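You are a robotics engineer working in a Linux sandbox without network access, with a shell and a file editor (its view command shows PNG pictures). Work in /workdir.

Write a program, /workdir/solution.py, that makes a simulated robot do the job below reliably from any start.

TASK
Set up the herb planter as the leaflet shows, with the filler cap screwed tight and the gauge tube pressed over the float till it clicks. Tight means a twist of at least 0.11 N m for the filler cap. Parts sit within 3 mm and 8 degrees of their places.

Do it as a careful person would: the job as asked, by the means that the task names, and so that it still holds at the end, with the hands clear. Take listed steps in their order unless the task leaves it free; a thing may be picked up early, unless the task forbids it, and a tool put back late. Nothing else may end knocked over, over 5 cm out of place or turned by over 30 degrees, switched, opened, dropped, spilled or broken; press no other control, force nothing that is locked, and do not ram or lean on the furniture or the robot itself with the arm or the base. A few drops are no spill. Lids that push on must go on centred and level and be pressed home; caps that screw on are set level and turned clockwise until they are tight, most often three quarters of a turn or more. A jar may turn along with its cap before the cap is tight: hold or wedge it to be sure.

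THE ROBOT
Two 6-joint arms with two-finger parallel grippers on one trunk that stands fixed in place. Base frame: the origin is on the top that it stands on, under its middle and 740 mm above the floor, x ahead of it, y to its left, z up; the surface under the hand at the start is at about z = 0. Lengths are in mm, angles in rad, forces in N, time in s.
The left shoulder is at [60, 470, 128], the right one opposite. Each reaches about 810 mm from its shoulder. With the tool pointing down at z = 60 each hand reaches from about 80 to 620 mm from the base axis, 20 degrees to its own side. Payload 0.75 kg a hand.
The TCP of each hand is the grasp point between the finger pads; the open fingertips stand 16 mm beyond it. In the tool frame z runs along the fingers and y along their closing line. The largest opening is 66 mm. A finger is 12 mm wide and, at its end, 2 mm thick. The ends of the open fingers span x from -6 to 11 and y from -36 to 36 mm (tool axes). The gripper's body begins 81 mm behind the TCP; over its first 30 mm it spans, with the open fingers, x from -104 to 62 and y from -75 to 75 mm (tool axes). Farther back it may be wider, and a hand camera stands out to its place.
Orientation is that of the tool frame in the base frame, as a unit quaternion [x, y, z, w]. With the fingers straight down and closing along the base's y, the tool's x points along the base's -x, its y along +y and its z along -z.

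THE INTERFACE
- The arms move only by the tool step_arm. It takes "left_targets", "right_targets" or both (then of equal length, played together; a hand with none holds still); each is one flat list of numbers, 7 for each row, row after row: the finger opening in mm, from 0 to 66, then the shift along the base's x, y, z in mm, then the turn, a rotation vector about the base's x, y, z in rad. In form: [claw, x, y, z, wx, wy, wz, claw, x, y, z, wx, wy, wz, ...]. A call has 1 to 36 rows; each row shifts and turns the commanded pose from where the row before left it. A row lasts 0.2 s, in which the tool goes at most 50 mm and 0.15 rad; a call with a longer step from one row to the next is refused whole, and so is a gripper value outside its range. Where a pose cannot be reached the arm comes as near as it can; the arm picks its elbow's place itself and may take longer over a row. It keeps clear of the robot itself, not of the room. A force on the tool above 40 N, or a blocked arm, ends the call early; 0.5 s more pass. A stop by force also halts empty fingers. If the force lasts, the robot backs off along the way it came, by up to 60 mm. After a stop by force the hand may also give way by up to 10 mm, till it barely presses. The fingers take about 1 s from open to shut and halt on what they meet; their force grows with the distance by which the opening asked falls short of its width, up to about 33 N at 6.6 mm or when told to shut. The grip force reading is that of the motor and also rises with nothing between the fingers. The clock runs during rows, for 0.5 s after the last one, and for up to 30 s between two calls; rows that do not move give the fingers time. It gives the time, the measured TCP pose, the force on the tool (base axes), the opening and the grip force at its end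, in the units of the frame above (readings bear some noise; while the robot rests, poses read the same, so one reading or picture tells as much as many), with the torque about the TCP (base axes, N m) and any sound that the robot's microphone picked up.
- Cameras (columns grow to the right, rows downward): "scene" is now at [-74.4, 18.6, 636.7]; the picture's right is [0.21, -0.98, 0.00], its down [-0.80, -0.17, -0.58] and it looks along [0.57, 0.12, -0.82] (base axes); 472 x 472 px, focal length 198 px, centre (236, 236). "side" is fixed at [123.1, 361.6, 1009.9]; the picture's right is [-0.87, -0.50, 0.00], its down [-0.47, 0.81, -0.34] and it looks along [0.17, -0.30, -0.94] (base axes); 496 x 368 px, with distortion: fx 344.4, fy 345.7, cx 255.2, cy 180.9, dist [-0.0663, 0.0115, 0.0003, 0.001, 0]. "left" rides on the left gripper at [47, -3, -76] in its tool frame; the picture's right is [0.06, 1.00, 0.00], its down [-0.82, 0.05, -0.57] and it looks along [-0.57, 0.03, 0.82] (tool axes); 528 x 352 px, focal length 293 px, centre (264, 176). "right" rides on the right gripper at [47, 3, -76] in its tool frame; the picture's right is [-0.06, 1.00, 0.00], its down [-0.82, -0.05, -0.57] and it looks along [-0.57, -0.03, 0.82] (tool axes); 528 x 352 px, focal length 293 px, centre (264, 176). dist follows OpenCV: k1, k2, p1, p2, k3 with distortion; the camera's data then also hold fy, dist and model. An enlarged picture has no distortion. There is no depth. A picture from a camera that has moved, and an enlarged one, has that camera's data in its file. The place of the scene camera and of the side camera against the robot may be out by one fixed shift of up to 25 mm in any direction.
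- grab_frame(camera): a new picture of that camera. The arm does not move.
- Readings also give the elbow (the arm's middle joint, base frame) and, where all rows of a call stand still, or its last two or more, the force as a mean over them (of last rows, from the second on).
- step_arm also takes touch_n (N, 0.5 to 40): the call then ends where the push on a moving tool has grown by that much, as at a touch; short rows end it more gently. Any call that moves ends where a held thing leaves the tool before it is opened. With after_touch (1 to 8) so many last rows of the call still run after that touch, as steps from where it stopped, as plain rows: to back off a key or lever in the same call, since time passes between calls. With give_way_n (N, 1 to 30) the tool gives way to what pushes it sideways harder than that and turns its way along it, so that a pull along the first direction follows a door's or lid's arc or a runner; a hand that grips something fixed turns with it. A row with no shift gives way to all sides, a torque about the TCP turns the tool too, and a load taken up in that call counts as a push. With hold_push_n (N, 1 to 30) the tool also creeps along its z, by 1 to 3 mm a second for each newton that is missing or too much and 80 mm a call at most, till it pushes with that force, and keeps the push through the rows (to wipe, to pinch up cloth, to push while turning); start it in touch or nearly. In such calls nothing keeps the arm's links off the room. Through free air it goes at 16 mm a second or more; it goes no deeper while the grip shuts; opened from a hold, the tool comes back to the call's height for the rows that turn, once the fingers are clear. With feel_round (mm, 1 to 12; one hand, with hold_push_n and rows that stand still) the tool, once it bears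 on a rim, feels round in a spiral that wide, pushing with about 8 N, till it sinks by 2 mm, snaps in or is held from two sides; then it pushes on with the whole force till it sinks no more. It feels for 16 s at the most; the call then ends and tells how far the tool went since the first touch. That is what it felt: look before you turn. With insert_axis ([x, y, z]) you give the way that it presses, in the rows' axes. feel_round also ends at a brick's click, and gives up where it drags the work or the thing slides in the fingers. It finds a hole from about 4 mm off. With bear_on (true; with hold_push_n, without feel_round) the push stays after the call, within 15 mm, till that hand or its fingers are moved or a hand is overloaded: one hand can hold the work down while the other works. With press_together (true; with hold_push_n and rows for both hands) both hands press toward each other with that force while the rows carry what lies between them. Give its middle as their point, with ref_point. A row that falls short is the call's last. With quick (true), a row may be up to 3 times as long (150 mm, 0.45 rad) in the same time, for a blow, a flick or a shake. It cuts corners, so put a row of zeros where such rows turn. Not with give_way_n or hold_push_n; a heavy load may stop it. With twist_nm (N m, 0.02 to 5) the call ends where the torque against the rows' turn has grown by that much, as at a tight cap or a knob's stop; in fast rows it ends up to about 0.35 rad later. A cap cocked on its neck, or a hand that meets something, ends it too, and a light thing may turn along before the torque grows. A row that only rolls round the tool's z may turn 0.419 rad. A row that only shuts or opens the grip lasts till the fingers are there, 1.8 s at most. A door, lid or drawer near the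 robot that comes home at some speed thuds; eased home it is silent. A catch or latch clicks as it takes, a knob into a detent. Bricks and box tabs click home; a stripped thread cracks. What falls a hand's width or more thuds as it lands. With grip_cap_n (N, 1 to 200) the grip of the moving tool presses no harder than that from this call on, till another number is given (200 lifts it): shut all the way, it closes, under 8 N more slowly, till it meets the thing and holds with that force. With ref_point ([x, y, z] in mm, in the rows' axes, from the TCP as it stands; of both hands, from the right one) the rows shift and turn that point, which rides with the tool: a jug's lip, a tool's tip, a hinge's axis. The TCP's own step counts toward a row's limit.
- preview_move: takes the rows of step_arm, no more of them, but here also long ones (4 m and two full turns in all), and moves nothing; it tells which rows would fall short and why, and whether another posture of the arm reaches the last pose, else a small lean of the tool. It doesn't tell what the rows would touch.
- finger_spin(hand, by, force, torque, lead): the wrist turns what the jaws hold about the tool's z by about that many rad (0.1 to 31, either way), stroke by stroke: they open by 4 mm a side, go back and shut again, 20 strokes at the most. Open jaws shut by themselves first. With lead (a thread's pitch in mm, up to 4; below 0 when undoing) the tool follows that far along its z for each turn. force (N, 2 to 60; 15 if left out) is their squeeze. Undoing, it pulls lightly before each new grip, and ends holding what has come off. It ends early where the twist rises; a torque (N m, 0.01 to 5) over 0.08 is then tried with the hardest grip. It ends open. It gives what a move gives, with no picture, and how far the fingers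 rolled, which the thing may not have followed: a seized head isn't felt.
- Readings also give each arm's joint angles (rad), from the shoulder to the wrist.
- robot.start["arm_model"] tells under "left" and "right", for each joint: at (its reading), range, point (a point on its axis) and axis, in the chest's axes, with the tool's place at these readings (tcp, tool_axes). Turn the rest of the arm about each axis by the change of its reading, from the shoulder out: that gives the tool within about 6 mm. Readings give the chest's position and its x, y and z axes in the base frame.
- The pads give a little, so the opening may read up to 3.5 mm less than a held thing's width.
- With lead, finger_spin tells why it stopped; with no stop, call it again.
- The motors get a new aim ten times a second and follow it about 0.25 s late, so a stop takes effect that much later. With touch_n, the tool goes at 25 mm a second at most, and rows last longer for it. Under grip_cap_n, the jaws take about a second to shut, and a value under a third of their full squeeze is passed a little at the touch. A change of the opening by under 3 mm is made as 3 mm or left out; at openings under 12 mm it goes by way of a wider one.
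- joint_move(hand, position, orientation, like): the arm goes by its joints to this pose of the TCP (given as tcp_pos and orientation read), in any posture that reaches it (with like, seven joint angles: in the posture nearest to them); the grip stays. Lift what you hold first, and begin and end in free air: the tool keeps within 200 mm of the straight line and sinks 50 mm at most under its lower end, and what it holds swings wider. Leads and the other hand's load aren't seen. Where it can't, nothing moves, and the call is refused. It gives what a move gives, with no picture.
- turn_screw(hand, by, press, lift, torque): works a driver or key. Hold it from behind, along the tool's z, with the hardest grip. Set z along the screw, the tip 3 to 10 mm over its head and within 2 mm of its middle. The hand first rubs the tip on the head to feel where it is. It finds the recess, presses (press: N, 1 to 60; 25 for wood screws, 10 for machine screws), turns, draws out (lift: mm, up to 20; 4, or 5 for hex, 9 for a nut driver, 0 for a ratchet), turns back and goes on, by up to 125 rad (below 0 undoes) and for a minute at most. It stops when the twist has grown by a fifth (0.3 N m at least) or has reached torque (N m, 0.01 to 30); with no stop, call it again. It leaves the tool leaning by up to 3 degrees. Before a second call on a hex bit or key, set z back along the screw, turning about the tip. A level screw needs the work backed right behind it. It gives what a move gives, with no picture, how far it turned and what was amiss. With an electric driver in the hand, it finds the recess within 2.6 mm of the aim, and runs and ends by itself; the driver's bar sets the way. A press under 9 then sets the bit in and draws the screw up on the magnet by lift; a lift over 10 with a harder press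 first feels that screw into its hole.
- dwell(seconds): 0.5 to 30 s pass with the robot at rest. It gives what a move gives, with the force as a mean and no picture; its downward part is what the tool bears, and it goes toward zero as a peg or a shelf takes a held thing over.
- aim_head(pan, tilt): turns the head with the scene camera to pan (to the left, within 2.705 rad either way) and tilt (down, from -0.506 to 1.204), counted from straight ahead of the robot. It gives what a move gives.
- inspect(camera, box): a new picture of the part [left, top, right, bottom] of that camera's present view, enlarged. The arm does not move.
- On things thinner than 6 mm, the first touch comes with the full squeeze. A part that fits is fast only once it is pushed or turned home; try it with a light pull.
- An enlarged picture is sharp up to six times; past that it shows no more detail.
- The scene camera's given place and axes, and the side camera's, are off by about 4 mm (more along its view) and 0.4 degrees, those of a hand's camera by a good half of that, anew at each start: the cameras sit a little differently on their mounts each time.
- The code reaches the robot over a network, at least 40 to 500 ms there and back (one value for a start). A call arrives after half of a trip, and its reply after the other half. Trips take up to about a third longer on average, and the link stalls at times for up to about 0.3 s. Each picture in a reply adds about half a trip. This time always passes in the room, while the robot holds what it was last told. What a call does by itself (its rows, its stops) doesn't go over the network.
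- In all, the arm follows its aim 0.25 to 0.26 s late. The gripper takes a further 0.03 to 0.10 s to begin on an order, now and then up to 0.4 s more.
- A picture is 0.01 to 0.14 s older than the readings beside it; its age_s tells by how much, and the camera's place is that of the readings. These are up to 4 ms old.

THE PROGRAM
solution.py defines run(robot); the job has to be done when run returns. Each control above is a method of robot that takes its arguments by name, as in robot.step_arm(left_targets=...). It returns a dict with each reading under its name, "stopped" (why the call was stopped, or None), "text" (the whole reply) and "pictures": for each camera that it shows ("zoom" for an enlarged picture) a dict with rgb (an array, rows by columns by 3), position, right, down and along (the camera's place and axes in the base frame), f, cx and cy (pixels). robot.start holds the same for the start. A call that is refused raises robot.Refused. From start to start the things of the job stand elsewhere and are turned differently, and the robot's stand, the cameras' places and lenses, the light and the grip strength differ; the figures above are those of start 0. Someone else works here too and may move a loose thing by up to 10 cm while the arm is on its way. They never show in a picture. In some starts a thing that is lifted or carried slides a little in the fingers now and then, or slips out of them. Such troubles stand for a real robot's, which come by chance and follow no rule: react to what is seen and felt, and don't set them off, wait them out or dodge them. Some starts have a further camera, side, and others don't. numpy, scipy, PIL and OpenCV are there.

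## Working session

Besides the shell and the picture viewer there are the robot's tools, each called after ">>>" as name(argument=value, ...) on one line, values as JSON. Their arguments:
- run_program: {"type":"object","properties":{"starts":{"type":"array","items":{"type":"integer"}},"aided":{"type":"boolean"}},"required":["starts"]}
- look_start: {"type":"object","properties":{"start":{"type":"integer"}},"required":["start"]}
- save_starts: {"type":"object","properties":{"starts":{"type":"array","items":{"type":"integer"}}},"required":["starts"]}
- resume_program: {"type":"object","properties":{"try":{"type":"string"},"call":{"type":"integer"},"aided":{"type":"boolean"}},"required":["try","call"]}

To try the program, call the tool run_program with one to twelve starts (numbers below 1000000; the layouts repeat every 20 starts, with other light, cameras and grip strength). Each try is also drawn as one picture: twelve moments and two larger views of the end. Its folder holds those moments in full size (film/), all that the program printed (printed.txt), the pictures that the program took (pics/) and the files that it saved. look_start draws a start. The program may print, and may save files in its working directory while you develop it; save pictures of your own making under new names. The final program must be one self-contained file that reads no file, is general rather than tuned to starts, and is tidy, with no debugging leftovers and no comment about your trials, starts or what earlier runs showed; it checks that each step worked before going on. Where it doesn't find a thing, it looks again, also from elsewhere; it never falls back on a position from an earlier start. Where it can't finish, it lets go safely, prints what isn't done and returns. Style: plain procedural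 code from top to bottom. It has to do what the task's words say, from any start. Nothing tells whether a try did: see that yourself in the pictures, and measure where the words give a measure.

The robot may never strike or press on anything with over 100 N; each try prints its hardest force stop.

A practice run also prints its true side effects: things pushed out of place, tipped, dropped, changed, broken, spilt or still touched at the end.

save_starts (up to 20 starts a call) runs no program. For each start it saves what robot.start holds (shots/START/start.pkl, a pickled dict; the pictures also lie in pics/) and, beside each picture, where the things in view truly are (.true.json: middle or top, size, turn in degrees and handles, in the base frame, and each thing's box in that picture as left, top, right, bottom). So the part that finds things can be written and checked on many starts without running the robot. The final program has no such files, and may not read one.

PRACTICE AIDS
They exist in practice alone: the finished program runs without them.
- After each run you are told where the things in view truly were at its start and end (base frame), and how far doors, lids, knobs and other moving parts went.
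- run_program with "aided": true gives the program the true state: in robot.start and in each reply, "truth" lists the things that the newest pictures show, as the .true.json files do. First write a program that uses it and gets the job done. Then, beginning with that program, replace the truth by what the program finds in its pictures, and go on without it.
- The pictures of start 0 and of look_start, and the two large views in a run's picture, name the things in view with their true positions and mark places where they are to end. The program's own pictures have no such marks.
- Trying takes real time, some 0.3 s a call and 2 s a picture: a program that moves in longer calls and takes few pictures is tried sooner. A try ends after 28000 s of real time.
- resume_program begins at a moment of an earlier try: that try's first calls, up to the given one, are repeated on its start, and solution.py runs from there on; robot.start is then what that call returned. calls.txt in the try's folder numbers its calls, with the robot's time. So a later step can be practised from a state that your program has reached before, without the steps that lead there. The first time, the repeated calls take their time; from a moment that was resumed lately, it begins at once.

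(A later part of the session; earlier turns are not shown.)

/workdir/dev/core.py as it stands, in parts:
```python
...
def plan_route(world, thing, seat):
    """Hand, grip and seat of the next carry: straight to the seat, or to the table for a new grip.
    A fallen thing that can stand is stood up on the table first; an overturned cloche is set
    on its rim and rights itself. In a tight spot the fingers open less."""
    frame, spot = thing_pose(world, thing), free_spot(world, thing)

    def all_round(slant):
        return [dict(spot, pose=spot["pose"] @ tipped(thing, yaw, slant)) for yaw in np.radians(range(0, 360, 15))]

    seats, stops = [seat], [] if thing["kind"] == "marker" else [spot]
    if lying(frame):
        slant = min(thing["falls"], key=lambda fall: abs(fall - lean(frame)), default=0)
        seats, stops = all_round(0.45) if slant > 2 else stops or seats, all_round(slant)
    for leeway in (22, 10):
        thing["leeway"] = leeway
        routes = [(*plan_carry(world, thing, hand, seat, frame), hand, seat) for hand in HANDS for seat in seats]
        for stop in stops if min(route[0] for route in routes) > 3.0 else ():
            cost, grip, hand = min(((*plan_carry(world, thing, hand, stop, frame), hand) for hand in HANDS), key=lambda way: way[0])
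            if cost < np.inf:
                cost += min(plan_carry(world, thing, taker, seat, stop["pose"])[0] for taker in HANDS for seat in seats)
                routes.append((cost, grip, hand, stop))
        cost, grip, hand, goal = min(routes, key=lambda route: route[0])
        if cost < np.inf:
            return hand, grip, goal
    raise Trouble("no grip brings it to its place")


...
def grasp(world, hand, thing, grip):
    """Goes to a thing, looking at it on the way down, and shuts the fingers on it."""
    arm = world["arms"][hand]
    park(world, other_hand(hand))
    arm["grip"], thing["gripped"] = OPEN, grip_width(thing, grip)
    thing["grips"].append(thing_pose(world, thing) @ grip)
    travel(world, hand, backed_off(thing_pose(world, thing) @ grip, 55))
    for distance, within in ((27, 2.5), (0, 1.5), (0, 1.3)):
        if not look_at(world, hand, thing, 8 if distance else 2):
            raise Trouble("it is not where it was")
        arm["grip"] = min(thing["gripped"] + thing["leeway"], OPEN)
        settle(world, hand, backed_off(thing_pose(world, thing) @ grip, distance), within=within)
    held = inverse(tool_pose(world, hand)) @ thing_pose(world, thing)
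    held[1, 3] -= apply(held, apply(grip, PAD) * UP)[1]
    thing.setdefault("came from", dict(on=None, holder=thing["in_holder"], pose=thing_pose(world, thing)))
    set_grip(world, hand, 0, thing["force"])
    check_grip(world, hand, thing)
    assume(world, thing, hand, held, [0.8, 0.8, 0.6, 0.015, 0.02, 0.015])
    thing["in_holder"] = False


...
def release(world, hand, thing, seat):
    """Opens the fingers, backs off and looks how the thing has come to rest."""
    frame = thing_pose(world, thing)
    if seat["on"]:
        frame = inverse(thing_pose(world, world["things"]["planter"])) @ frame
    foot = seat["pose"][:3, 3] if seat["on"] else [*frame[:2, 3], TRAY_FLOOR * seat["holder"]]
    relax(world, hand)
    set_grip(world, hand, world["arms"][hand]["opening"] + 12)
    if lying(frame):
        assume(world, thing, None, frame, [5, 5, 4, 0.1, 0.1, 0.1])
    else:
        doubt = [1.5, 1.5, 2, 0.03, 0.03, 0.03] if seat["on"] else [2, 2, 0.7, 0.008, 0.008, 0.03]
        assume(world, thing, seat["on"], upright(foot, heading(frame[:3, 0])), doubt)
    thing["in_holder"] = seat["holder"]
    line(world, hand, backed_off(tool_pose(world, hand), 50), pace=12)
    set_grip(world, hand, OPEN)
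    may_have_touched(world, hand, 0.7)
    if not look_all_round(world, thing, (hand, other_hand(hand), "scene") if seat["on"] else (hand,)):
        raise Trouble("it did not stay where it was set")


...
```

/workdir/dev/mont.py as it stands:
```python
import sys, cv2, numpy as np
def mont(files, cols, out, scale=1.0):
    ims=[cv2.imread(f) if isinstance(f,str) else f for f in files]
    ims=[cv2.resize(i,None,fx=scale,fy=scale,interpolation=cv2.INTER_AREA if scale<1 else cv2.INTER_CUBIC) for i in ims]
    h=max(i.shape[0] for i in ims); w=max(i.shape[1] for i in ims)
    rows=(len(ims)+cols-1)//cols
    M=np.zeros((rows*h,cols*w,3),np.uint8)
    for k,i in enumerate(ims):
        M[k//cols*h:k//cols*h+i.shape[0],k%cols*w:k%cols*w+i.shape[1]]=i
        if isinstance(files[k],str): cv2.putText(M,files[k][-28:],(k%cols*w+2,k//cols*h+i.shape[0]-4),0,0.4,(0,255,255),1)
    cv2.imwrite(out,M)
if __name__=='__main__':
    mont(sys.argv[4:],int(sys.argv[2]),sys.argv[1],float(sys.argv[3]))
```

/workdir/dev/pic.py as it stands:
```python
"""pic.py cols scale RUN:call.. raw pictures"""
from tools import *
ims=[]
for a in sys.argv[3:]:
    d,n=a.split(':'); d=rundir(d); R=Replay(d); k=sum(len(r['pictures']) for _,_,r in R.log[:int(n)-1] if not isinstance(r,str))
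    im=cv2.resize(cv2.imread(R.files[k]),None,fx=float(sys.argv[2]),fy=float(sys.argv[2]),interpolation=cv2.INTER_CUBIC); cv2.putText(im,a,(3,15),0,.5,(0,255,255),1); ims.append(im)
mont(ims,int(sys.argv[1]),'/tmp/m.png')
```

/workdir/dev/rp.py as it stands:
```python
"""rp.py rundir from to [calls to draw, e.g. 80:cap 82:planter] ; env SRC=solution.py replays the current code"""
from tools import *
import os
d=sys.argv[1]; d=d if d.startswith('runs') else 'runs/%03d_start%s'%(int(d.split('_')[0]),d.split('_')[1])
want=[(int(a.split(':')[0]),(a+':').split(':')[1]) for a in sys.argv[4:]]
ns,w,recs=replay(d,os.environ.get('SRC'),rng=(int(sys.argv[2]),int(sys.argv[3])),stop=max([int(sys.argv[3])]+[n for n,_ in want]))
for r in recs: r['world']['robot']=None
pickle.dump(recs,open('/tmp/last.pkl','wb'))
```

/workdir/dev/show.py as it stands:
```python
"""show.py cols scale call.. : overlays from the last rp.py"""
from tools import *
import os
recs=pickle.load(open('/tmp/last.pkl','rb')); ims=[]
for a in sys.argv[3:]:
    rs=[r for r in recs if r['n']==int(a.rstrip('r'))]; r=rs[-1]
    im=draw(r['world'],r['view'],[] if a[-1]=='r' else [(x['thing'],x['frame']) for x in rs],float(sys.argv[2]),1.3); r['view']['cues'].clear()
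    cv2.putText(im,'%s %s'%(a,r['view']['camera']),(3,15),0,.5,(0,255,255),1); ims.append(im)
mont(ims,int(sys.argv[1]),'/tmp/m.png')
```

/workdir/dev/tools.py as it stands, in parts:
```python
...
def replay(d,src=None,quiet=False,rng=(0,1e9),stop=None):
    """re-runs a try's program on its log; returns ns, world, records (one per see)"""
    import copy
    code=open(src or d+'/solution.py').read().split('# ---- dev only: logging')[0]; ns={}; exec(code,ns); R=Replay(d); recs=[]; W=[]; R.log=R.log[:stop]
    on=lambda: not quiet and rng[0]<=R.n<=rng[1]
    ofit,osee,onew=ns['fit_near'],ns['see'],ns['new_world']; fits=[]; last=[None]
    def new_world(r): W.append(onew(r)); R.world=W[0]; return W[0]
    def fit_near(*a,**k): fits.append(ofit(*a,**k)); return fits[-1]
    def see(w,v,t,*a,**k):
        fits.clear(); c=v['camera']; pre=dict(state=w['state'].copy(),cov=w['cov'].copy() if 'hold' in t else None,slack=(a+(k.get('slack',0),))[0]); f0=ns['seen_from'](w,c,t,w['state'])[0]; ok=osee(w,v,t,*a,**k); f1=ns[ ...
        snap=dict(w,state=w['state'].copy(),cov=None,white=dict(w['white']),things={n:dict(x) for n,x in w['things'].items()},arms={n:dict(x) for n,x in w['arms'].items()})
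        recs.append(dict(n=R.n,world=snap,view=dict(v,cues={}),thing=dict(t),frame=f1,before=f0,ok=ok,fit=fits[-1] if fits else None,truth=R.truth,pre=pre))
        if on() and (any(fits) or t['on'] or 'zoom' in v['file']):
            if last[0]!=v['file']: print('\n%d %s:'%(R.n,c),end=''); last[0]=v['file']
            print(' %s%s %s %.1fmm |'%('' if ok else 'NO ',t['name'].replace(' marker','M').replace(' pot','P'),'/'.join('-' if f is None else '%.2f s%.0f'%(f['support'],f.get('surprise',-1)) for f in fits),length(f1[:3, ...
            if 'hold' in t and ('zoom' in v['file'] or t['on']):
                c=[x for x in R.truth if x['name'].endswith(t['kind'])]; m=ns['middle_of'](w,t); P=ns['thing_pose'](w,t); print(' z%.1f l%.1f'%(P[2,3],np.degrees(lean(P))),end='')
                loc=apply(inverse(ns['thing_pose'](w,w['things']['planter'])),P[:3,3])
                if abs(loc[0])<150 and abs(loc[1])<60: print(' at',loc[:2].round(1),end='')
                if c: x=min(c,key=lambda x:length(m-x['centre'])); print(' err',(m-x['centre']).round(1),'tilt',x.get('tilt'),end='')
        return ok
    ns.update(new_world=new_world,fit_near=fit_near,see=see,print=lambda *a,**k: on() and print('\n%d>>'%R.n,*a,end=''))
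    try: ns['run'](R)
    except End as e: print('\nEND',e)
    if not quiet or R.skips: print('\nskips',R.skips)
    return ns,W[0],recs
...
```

>>> run_program(starts=[182,183,184,185,186,187], aided=true)

```text
start 182: the program ran to its end; ended at 1741 s after 795 calls; force stops 0; side effects: none; picture: runs/026_start182/film.png
truly, at the start (base frame, mm): herb planter middle [363.0, 149.0, 35.0], turned 163.0 degrees; orange basil pot middle [364.0, 344.0, 35.0], turned -93.0 degrees; orange basil marker middle [284.0, 444.0, 45.0], turned -93.0 degrees; small cloche middle [467.0, -176.0, 37.0], turned -91.0 degrees; blue parsley pot middle [279.0, 349.0, 35.0], turned -93.0 degrees; blue parsley marker middle [453.0, 435.0, 45.0], turned -93.0 degrees; small cloche middle [382.0, -174.0, 37.0], turned -91.0 degrees; yellow chives pot middle [448.0, 340.0, 35.0], turned -93.0 degrees; yellow chives marker middle [369.0, 439.0, 45.0], turned -93.0 degrees; small cloche middle [297.0, -172.0, 37.0], turned -91.0 degrees; red-tipped float middle [380.0, -269.0, 35.0], turned -91.0 degrees; gauge tube middle [465.0, -271.0, 38.0], turned -91.0 degrees; filler cap middle [295.0, -267.0, 13.0], turned -91.0 degrees; grey parts tray middle [381.0, -214.0, 8.0], turned -91.0 degrees; planter leaflet middle [630.0, 100.0, 133.0], turned -90.0 degrees; grey parts tray middle [366.0, 384.0, 10.0], turned -93.0 degrees
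truly, at the end (base frame, mm): herb planter middle [363.0, 149.0, 35.0], turned 163.0 degrees; orange basil pot middle [468.0, 133.0, 52.0], turned -123.0 degrees; orange basil marker middle [284.0, 444.0, 45.0], turned -93.0 degrees; small cloche middle [401.0, 153.0, 88.0], turned -73.0 degrees; blue parsley pot middle [401.0, 153.0, 52.0], turned -51.0 degrees; blue parsley marker middle [386.0, 103.0, 96.0], turned -16.0 degrees; small cloche middle [468.0, 133.0, 88.0], turned 88.0 degrees; yellow chives pot middle [448.0, 340.0, 35.0], turned -93.0 degrees; yellow chives marker middle [368.0, 439.0, 45.0], turned -93.0 degrees; small cloche middle [297.0, -172.0, 37.0], turned -91.0 degrees; red-tipped float middle [249.0, 154.0, 74.0], turned -85.0 degrees; gauge tube middle [249.0, 154.0, 89.0], turned 135.0 degrees; filler cap middle [295.0, -267.0, 13.0], turned -91.0 degrees; grey parts tray middle [381.0, -214.0, 8.0], turned -91.0 degrees; grey parts tray middle [366.0, 384.0, 10.0], turned -93.0 degrees

start 183: the program ran to its end; ended at 1479 s after 763 calls; force stops 0; side effects: none; picture: runs/026_start183/film.png
truly, at the start (base frame, mm): herb planter middle [387.0, 110.0, 35.0], turned -98.0 degrees; orange basil pot middle [368.0, 348.0, 35.0], turned -92.0 degrees; orange basil marker middle [286.0, 446.0, 45.0], turned -92.0 degrees; small cloche middle [445.0, -150.0, 37.0], turned -90.0 degrees; blue parsley pot middle [283.0, 351.0, 35.0], turned -92.0 degrees; blue parsley marker middle [456.0, 440.0, 45.0], turned -92.0 degrees; small cloche middle [360.0, -150.0, 37.0], turned -90.0 degrees; yellow chives pot middle [453.0, 345.0, 35.0], turned -92.0 degrees; yellow chives marker middle [371.0, 443.0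, 45.0], turned -92.0 degrees; small cloche middle [275.0, -150.0, 37.0], turned -90.0 degrees; red-tipped float middle [360.0, -245.0, 35.0], turned -90.0 degrees; gauge tube middle [445.0, -245.0, 38.0], turned -90.0 degrees; filler cap middle [275.0, -245.0, 13.0], turned -90.0 degrees; grey parts tray middle [360.0, -190.0, 8.0], turned -90.0 degrees; planter leaflet middle [621.0, 138.0, 133.0], turned -88.0 degrees; grey parts tray middle [369.0, 388.0, 10.0], turned -92.0 degrees
truly, at the end (base frame, mm): herb planter middle [387.0, 110.0, 35.0], turned -98.0 degrees; orange basil pot middle [411.0, 359.0, 28.0], turned -25.0 degrees; orange basil marker middle [285.0, 446.0, 45.0], turned -92.0 degrees; small cloche middle [447.0, -152.0, 37.0], turned -89.0 degrees; blue parsley pot middle [376.0, 148.0, 52.0], turned -104.0 degrees; blue parsley marker middle [429.0, 139.0, 96.0], turned -98.0 degrees; small cloche middle [377.0, 148.0, 88.0], turned -6.0 degrees; yellow chives pot middle [455.0, 345.0, 35.0], turned -91.0 degrees; yellow chives marker middle [370.0, 443.0, 45.0], turned -92.0 degrees; small cloche middle [386.0, 218.0, 88.0], turned -7.0 degrees; red-tipped float middle [400.0, -3.0, 74.0], turned -30.0 degrees; gauge tube middle [400.0, -3.0, 89.0], turned 7.0 degrees; filler cap middle [274.0, -245.0, 13.0], turned -90.0 degrees; grey parts tray middle [359.0, -190.0, 8.0], turned -90.0 degrees; grey parts tray middle [369.0, 388.0, 10.0], turned -92.0 degrees
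GIVE UP orange pot

start 184: the program ran to its end; ended at 1552 s after 802 calls; force stops 0; side effects: none; picture: runs/026_start184/film.png
truly, at the start (base frame, mm): herb planter middle [296.0, 159.0, 35.0], turned -162.0 degrees; orange basil pot middle [358.0, 359.0, 35.0], turned -88.0 degrees; orange basil marker middle [270.0, 451.0, 45.0], turned -88.0 degrees; small cloche middle [445.0, -150.0, 37.0], turned -90.0 degrees; blue parsley pot middle [273.0, 356.0, 35.0], turned -88.0 degrees; blue parsley marker middle [440.0, 457.0, 45.0], turned -88.0 degrees; small cloche middle [360.0, -150.0, 37.0], turned -90.0 degrees; yellow chives pot middle [443.0, 362.0, 35.0], turned -88.0 degrees; yellow chives marker middle [355.0, 454.0, 45.0], turned -88.0 degrees; small cloche middle [275.0, -150.0, 37.0], turned -90.0 degrees; red-tipped float middle [360.0, -245.0, 35.0], turned -90.0 degrees; gauge tube middle [445.0, -245.0, 38.0], turned -90.0 degrees; filler cap middle [275.0, -245.0, 13.0], turned -90.0 degrees; grey parts tray middle [360.0, -190.0, 8.0], turned -90.0 degrees; planter leaflet middle [615.0, 164.0, 133.0], turned -88.0 degrees; grey parts tray middle [357.0, 399.0, 10.0], turned -88.0 degrees
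truly, at the end (base frame, mm): herb planter middle [297.0, 155.0, 35.0], turned -163.0 degrees; orange basil pot middle [393.0, 201.0, 52.0], turned -139.0 degrees; orange basil marker middle [270.0, 451.0, 45.0], turned -88.0 degrees; small cloche middle [326.0, 180.0, 88.0], turned -104.0 degrees; blue parsley pot middle [326.0, 180.0, 52.0], turned 120.0 degrees; blue parsley marker middle [341.0, 130.0, 96.0], turned -163.0 degrees; small cloche middle [364.0, -149.0, 37.0], turned -87.0 degrees; yellow chives pot middle [443.0, 362.0, 35.0], turned -88.0 degrees; yellow chives marker middle [355.0, 454.0, 45.0], turned -88.0 degrees; small cloche middle [393.0, 201.0, 88.0], turned -58.0 degrees; red-tipped float middle [200.0, 96.0, 74.0], turned -94.0 degrees; gauge tube middle [200.0, 95.0, 89.0], turned 32.0 degrees; filler cap middle [273.0, -246.0, 13.0], turned -90.0 degrees; grey parts tray middle [360.0, -190.0, 8.0], turned -90.0 degrees; grey parts tray middle [356.0, 399.0, 10.0], turned -88.0 degrees

start 185: the program ran to its end; ended at 1158 s after 637 calls; force stops 0; side effects: none; picture: runs/026_start185/film.png
truly, at the start (base frame, mm): herb planter middle [291.0, 128.0, 35.0], turned -7.0 degrees; orange basil pot middle [365.0, 345.0, 35.0], turned -93.0 degrees; orange basil marker middle [286.0, 445.0, 45.0], turned -93.0 degrees; small cloche middle [445.0, -150.0, 37.0], turned -90.0 degrees; blue parsley pot middle [280.0, 350.0, 35.0], turned -93.0 degrees; blue parsley marker middle [455.0, 436.0, 45.0], turned -93.0 degrees; small cloche middle [360.0, -150.0, 37.0], turned -90.0 degrees; yellow chives pot middle [450.0, 341.0, 35.0], turned -93.0 degrees; yellow chives marker middle [370.0, 440.0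, 45.0], turned -93.0 degrees; small cloche middle [275.0, -150.0, 37.0], turned -90.0 degrees; red-tipped float middle [360.0, -245.0, 35.0], turned -90.0 degrees; gauge tube middle [445.0, -245.0, 38.0], turned -90.0 degrees; filler cap middle [275.0, -245.0, 13.0], turned -90.0 degrees; grey parts tray middle [360.0, -190.0, 8.0], turned -90.0 degrees; grey parts tray middle [367.0, 385.0, 10.0], turned -93.0 degrees
truly, at the end (base frame, mm): herb planter middle [291.0, 128.0, 35.0], turned -7.0 degrees; orange basil pot middle [185.0, 125.0, 52.0], turned -115.0 degrees; orange basil marker middle [284.0, 445.0, 45.0], turned -93.0 degrees; small cloche middle [445.0, -150.0, 37.0], turned -90.0 degrees; blue parsley pot middle [255.0, 116.0, 52.0], turned -45.0 degrees; blue parsley marker middle [261.0, 168.0, 96.0], turned -7.0 degrees; small cloche middle [256.0, 115.0, 88.0], turned -56.0 degrees; yellow chives pot middle [449.0, 341.0, 35.0], turned -93.0 degrees; yellow chives marker middle [369.0, 440.0, 45.0], turned -93.0 degrees; small cloche middle [185.0, 125.0, 88.0], turned -63.0 degrees; red-tipped float middle [404.0, 142.0, 74.0], turned -52.0 degrees; gauge tube middle [404.0, 142.0, 89.0], turned -49.0 degrees; filler cap middle [275.0, -245.0, 13.0], turned -90.0 degrees; grey parts tray middle [360.0, -190.0, 8.0], turned -90.0 degrees; grey parts tray middle [366.0, 385.0, 10.0], turned -93.0 degrees

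start 186: the program ran to its end; ended at 5882 s after 1271 calls; force stops 0; side effects: none; picture: runs/026_start186/film.png
truly, at the start (base frame, mm): herb planter middle [348.0, 116.0, 35.0], turned -86.0 degrees; orange basil pot middle [363.0, 376.0, 35.0], turned -95.0 degrees; orange basil marker middle [287.0, 478.0, 45.0], turned -95.0 degrees; small cloche middle [465.0, -197.0, 37.0], turned -95.0 degrees; blue parsley pot middle [278.0, 384.0, 35.0], turned -95.0 degrees; blue parsley marker middle [456.0, 462.0, 45.0], turned -95.0 degrees; small cloche middle [380.0, -188.0, 37.0], turned -95.0 degrees; yellow chives pot middle [447.0, 368.0, 35.0], turned -95.0 degrees; yellow chives marker middle [372.0, 470.0, 45.0], turned -95.0 degrees; small cloche middle [295.0, -180.0, 37.0], turned -95.0 degrees; red-tipped float middle [371.0, -283.0, 35.0], turned -95.0 degrees; gauge tube middle [456.0, -291.0, 38.0], turned -95.0 degrees; filler cap middle [286.0, -275.0, 13.0], turned -95.0 degrees; grey parts tray middle [376.0, -228.0, 8.0], turned -95.0 degrees; grey parts tray middle [366.0, 415.0, 10.0], turned -95.0 degrees
truly, at the end (base frame, mm): herb planter middle [348.0, 116.0, 35.0], turned -86.0 degrees; orange basil pot middle [324.0, 219.0, 52.0], turned -108.0 degrees; orange basil marker middle [283.0, 478.0, 45.0], turned -95.0 degrees; small cloche middle [261.0, 130.0, 27.0], turned 117.0 degrees; blue parsley pot middle [329.0, 149.0, 52.0], turned 71.0 degrees; blue parsley marker middle [397.0, 430.0, 8.0], turned -88.0 degrees; small cloche middle [330.0, 148.0, 88.0], turned -21.0 degrees; yellow chives pot middle [445.0, 369.0, 35.0], turned -95.0 degrees; yellow chives marker middle [368.0, 471.0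, 45.0], turned -95.0 degrees; small cloche middle [295.0, -180.0, 37.0], turned -96.0 degrees; red-tipped float middle [384.0, 8.0, 74.0], turned 75.0 degrees; gauge tube middle [385.0, 8.0, 89.0], turned -81.0 degrees; filler cap middle [286.0, -275.0, 13.0], turned -96.0 degrees; grey parts tray middle [376.0, -228.0, 8.0], turned -96.0 degrees; grey parts tray middle [363.0, 416.0, 10.0], turned -95.0 degrees
GIVE UP blue marker
GIVE UP cloche 1

start 187: the program ran to its end; ended at 1652 s after 923 calls; force stops 0; side effects: none; picture: runs/026_start187/film.png
truly, at the start (base frame, mm): herb planter middle [293.0, 181.0, 35.0], turned -2.0 degrees; orange basil pot middle [360.0, 358.0, 35.0], turned -89.0 degrees; orange basil marker middle [273.0, 451.0, 45.0], turned -89.0 degrees; small cloche middle [445.0, -150.0, 37.0], turned -90.0 degrees; blue parsley pot middle [275.0, 356.0, 35.0], turned -89.0 degrees; blue parsley marker middle [443.0, 455.0, 45.0], turned -89.0 degrees; small cloche middle [360.0, -150.0, 37.0], turned -90.0 degrees; yellow chives pot middle [445.0, 360.0, 35.0], turned -89.0 degrees; yellow chives marker middle [358.0, 453.0, 45.0], turned -89.0 degrees; small cloche middle [275.0, -150.0, 37.0], turned -90.0 degrees; red-tipped float middle [360.0, -245.0, 35.0], turned -90.0 degrees; gauge tube middle [445.0, -245.0, 38.0], turned -90.0 degrees; filler cap middle [275.0, -245.0, 13.0], turned -90.0 degrees; grey parts tray middle [360.0, -190.0, 8.0], turned -90.0 degrees; planter leaflet middle [610.0, 122.0, 133.0], turned -89.0 degrees; grey parts tray middle [359.0, 398.0, 10.0], turned -89.0 degrees
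truly, at the end (base frame, mm): herb planter middle [293.0, 181.0, 35.0], turned -2.0 degrees; orange basil pot middle [187.0, 169.0, 52.0], turned -154.0 degrees; orange basil marker middle [272.0, 451.0, 45.0], turned -88.0 degrees; small cloche middle [187.0, 169.0, 88.0], turned -120.0 degrees; blue parsley pot middle [257.0, 166.0, 52.0], turned -83.0 degrees; blue parsley marker middle [259.0, 219.0, 96.0], turned -3.0 degrees; small cloche middle [326.0, -186.0, 37.0], turned -98.0 degrees; yellow chives pot middle [445.0, 360.0, 35.0], turned -88.0 degrees; yellow chives marker middle [357.0, 453.0, 45.0], turned -88.0 degrees; small cloche middle [256.0, 165.0, 88.0], turned 158.0 degrees; red-tipped float middle [403.0, 207.0, 74.0], turned -14.0 degrees; gauge tube middle [403.0, 207.0, 89.0], turned 44.0 degrees; filler cap middle [275.0, -241.0, 13.0], turned -91.0 degrees; grey parts tray middle [361.0, -187.0, 8.0], turned -91.0 degrees; grey parts tray middle [358.0, 398.0, 10.0], turned -88.0 degrees
```

```bash
cd /workdir && cp -r dev/src dev/src_v20 && for d in runs/026_*; do echo; echo "$d"; grep -E ">>|FOUND|not here" $d/trace.txt | sed -E 's/^([0-9]+) .*FOUND.*\] /\1F/; s/^[0-9]+ .*not here/-/; s/>> //; s/.*: dropped//; s/ [a-z 0-9]+: / /; s/no grip brings it to its place/NOGRIP/; s/it is not where it was/NOTTHERE/; s/it did not stay where it was set/NOSTAY/' | tr '\n' ' ' | cut -c1-1300; done
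```

```text
runs/026_start182
53 DROP orange pot  67Fl0 123 DROP blue pot  135Fl77 239 DROP blue marker  253Fl77 401 DROP cloche 1  - - - 429Fl89 521 DROP cloche 2  537Fl7 628 DROP float  642Fl2 696 DROP tube  713Fl91 

runs/026_start183
52 DROP orange pot  64Fl78 65 NOGRIP 74Fl78 75 NOGRIP 84Fl78 85 NOGRIP 95Fl78 96 NOGRIP 106Fl78 107 NOGRIP 116Fl78 117 NOGRIP 126Fl78 127 NOGRIP 137Fl78 138 NOGRIP 148Fl78 149 NOGRIP 149 GIVE UP orange pot 152 NOTTHERE 168Fl0 184 DROP blue pot  199Fl0 249 DROP blue marker  262Fl20 326 DROP cloche 1  336Fl128 340 NOTTHERE 355Fl90 436 DROP cloche 2  448Fl90 475 NOSTAY 490Fl92 574 DROP float  593Fl1 645 DROP tube  659Fl93 

runs/026_start184
52 DROP orange pot  68Fl0 118 DROP blue pot  130Fl79 141 NOTTHERE 155Fl79 267 DROP blue marker  284Fl1 336 DROP cloche 1  350Fl131 363 stopped in row 6 (right hand): the held thing left the tool; the commanded pose is now the measured one 375Fl132 402 NOSTAY 420Fl132 424 NOTTHERE 438Fl91 519 DROP cloche 2  - - 542Fl1 594 DROP float  613Fl1 666 DROP tube  681Fl92 

runs/026_start185
52 DROP orange pot  63Fl78 71 NOTTHERE 83Fl78 91 NOTTHERE 104Fl78 215 DROP blue pot  231Fl0 280 DROP blue marker  296Fl0 348 DROP cloche 1  362Fl16 416 DROP cloche 2  428Fl19 480 DROP float  498Fl1 551 DROP tube  569Fl0 

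runs/026_start186
40 NOTTHERE 56Fl0 73 DROP orange pot  85Fl77 194 DROP blue pot  205Fl78 271 NOTTHERE 287Fl9 301 DROP blue marker  316Fl87 317 NOGRIP 329Fl89 330 NOGRIP 340Fl87 341 NOGRIP 353Fl87 354 NOGRIP 365Fl89 366 NOGRIP 378Fl88 379 NOGRIP 390Fl87 391 NOGRIP 401Fl89 402 NOGRIP 402 GIVE UP blue marker 417 DROP cloche 1  - - - - - - - - - - - 468 the cloche 1 is not to be seen - - - - - - - - - - - 518 the cloche 1 is not to be seen - - - - - - - - - - - 566 the cloche 1 is not to be seen - - - - - - - - - - - 616 the cloche 1 is not to be seen - - - - - - - - - - - 664 the cloche 1 is not to be seen - - - - - - - - - - - 712 the cloche 1 is not to be seen - - - - - - - - - - - 763 the cloche 1 is not to be seen - - - - - - - - - - - 814 the cloche 1 is not to be seen - - - - - - - - - - - 862 the cloche 1 is not to be seen 862 GIVE UP cloche 1 877 DROP cloche 2  890Fl130 952 NOSTAY 967Fl1 1022 DROP float  1040Fl96 - - - - - 1152Fl1 1172 DROP tube  1188Fl0 

runs/026_start187
53 DROP orange pot  69Fl0 120 DROP blue pot  131Fl78 140 NOTTHERE 153Fl78 162 NOTTHERE 176Fl79 284 DROP blue marker  297Fl39 359 DROP cloche 1  - - 383Fl1 387 NOTTHERE 405Fl1 412 NOTTHERE 431Fl1 487 DROP cloche 2  - 509Fl89 596 DROP float  615Fl93 743 DROP tube  758Fl89 
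```

```bash
cd /workdir && ls runs/026_start185/ | head -3; ls runs/026_start185/pics | wc -l; for s in 183 184 185 186 187; do grep -B2 "not where it was" runs/026_start$s/trace.txt | grep -v ">>" | grep -v "^--" | cut -c1-100 | sed "s/^/$s /"; done; python3 dev/pic.py 3 0.8 26_185:71 26_185:91 26_187:140 26_184:141 26_183:340 26_184:424 26_187:387 26_187:412 26_186:271
```

```text
calls.txt
film
film.png
666
183 149 ## grasp left blue pot
183 152 l:
183 337 ## grasp right cloche 1
183 340 r: NO cloche 1 0.17 s-1 0.0 |
184 136 l: blueP 0.57 s0 0.1 z16.0 l78.3 err(7 -3 -1) t78 |
184 141 l: NO blueP 0.33 s-1 0.0 |
184 421 ## grasp right cloche 1
184 424 r:
185 69 l: orangeP 0.73 s1 0.2 z15.7 l77.7 err(4 1 -1) t78 |
185 71 l: NO orangeP 0.30 s-1 0.0 |
185 89 l: orangeP 0.74 s2 0.4 z15.9 l77.6 err(3 1 -1) t78 |
185 91 l: NO orangeP 0.32 s-1 0.0 |
186 37 ## grasp left orange pot
186 40 l:
186 269 ## grasp left blue marker
186 271 l: NO blueM 0.57 s-1 0.0 |
187 138 l: blueP 0.57 s4 0.5 z21.8 l78.2 err(-2 3 -0) t78 |
187 140 l: NO blueP 0.48 s-1 0.0 |
187 160 l: blueP 0.55 s0 0.2 z21.7 l78.2 err(-2 3 -0) t78 |
187 162 l: NO blueP 0.43 s-1 0.0 |
187 384 ## grasp left cloche 1
187 387 l: NO cloche 1 0.45 s-1 0.0 |
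187 409 l: cloche 1 0.45 s6 2.2 z-0.7 l0.8 err(0 5 -1) t0 |
187 412 l: NO cloche 1 0.29 s-1 0.0 |
```

View /tmp/m.png

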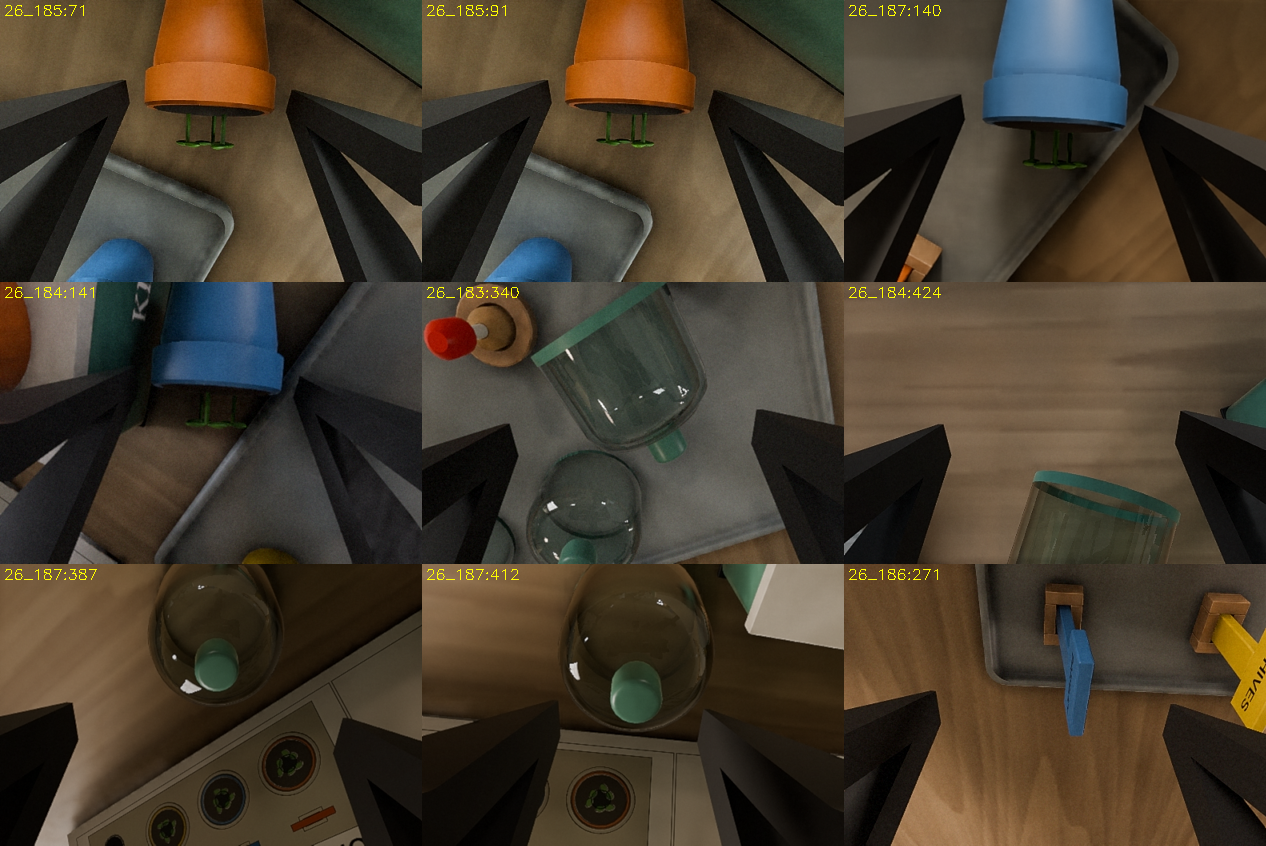

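```bash
cd /workdir && python3 - <<'EOF'
s=open('dev/tools.py').read()
s=s.replace("    try: ns['run'](R)\n","    tail=open(d+'/solution.py').read().split('# ---- dev only')[2:]\n    if tail: ns['note']=lambda *a:0; exec('#'+tail[-1],ns)\n    try: ns['job' if tail else 'run'](R)\n")
open('dev/tools.py','w').write(s)
EOF
python3 dev/rp.py 26_185 64 71 && python3 dev/show.py 3 0.85 67 69 71 && cp /tmp/m.png /tmp/m1.png && python3 dev/evr.py 26_186:42? 26_182:41? 26_184:53? 26_187:3[67]? 26_187:4[9]? 26_183:33? 26_186:11[2-4]?
```

```text
67 left: orangeP 0.78 s1 0.6mm | z15.6 l77.7 err [ 3.6  1.4 -1. ] tilt 78
69 left: orangeP 0.73 s1 0.2mm | z15.7 l77.7 err [ 3.5  1.4 -0.9] tilt 78
71 left: NO orangeP 0.30 s-1 0.0mm |
END diverged at 71 step_arm of 71

skips 0
26_186:426 cloche 1 none t132 | true - | false - | 44smultiprocessing.pool.RemoteTraceback: 
"""
Traceback (most recent call last):
  File "/workdir/dev/evr.py", line 24, in one
    D,w,t=load(f); C.clear(); ok=core.find(w,t,D['tiles']); n=t['name']
                                 ~~~~~~~~~^^^^^^^^^^^^^^^^
  File "/workdir/dev/core.py", line 920, in find
    score = confirm(world, thing, fit, {other["camera"] for other, _, _ in tiles} - {view["camera"]})
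  File "/workdir/dev/evr.py", line 19, in c2
    s=oc(w,t,fit,*a); core.fit_near=of
  File "/workdir/dev/core.py", line 895, in confirm
    view = take_view(world, camera, middle_of(world, thing), 70)
  File "/workdir/dev/core.py", line 447, in take_view
    picture = robot.inspect(camera=camera, box=box)["pictures"]["zoom"]
              ^^^^^^^^^^^^^
AttributeError: 'NoneType' object has no attribute 'inspect'
"""

The above exception was the direct cause of the following exception:

Traceback (most recent call last):
  File "/workdir/dev/evr.py", line 38, in <module>
    for s,im in Pool(2).imap(one,files([a for a in sys.argv[1:] if a[0]!='-'])):
                ~~~~~~~~~~~~^^^^^^^^^^^^^^^^^^^^^^^^^^^^^^^^^^^^^^^^^^^^^^^^^^^
AttributeError: 'NoneType' object has no attribute 'inspect'
```

View /tmp/m1.png

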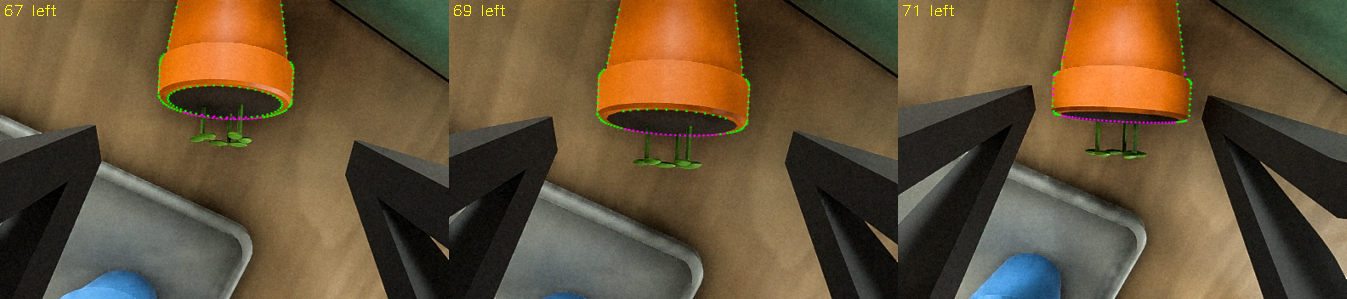

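```bash
cd /workdir && wc -l dev/src/* && cat dev/build.sh
```

```text
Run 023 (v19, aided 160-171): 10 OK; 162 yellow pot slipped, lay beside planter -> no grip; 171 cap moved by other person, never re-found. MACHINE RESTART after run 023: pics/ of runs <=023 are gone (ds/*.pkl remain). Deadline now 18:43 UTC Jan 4
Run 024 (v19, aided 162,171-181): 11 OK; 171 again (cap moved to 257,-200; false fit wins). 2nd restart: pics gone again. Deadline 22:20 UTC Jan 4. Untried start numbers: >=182
dev/log.py now dumps find_N.pkl (re-search tiles+world) and route_N.pkl (no-grip worlds) in the run folder; they survive restarts. dev/t8.py = search every part in place
171 cause: estimated camera mount slid inside the gripper-body screen -> hand camera blind. Fixed in v20 (screens_for skips solids that enclose the eye). dev/evr.py '25_*:*' [-v|-q] = re-search test
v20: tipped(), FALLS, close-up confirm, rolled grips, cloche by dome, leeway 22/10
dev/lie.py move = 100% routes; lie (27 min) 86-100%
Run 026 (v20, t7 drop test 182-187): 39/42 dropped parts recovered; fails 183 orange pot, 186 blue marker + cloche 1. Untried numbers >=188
  119 dev/src/01_head.py
   89 dev/src/02_shapes.py
  202 dev/src/03_state.py
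  245 dev/src/04_vision.py
  157 dev/src/05_motion.py
  214 dev/src/06_find.py
  150 dev/src/07_plan.py
  296 dev/src/08_handle.py
 1472 total
#!/bin/bash
# build.sh [dev tail file]: concatenates dev/src into solution.py (plus an optional dev-only tail)
cd /workdir; cat dev/src/*.py > dev/core.py; cat dev/core.py $@ > solution.py; python3 -m py_compile solution.py
```

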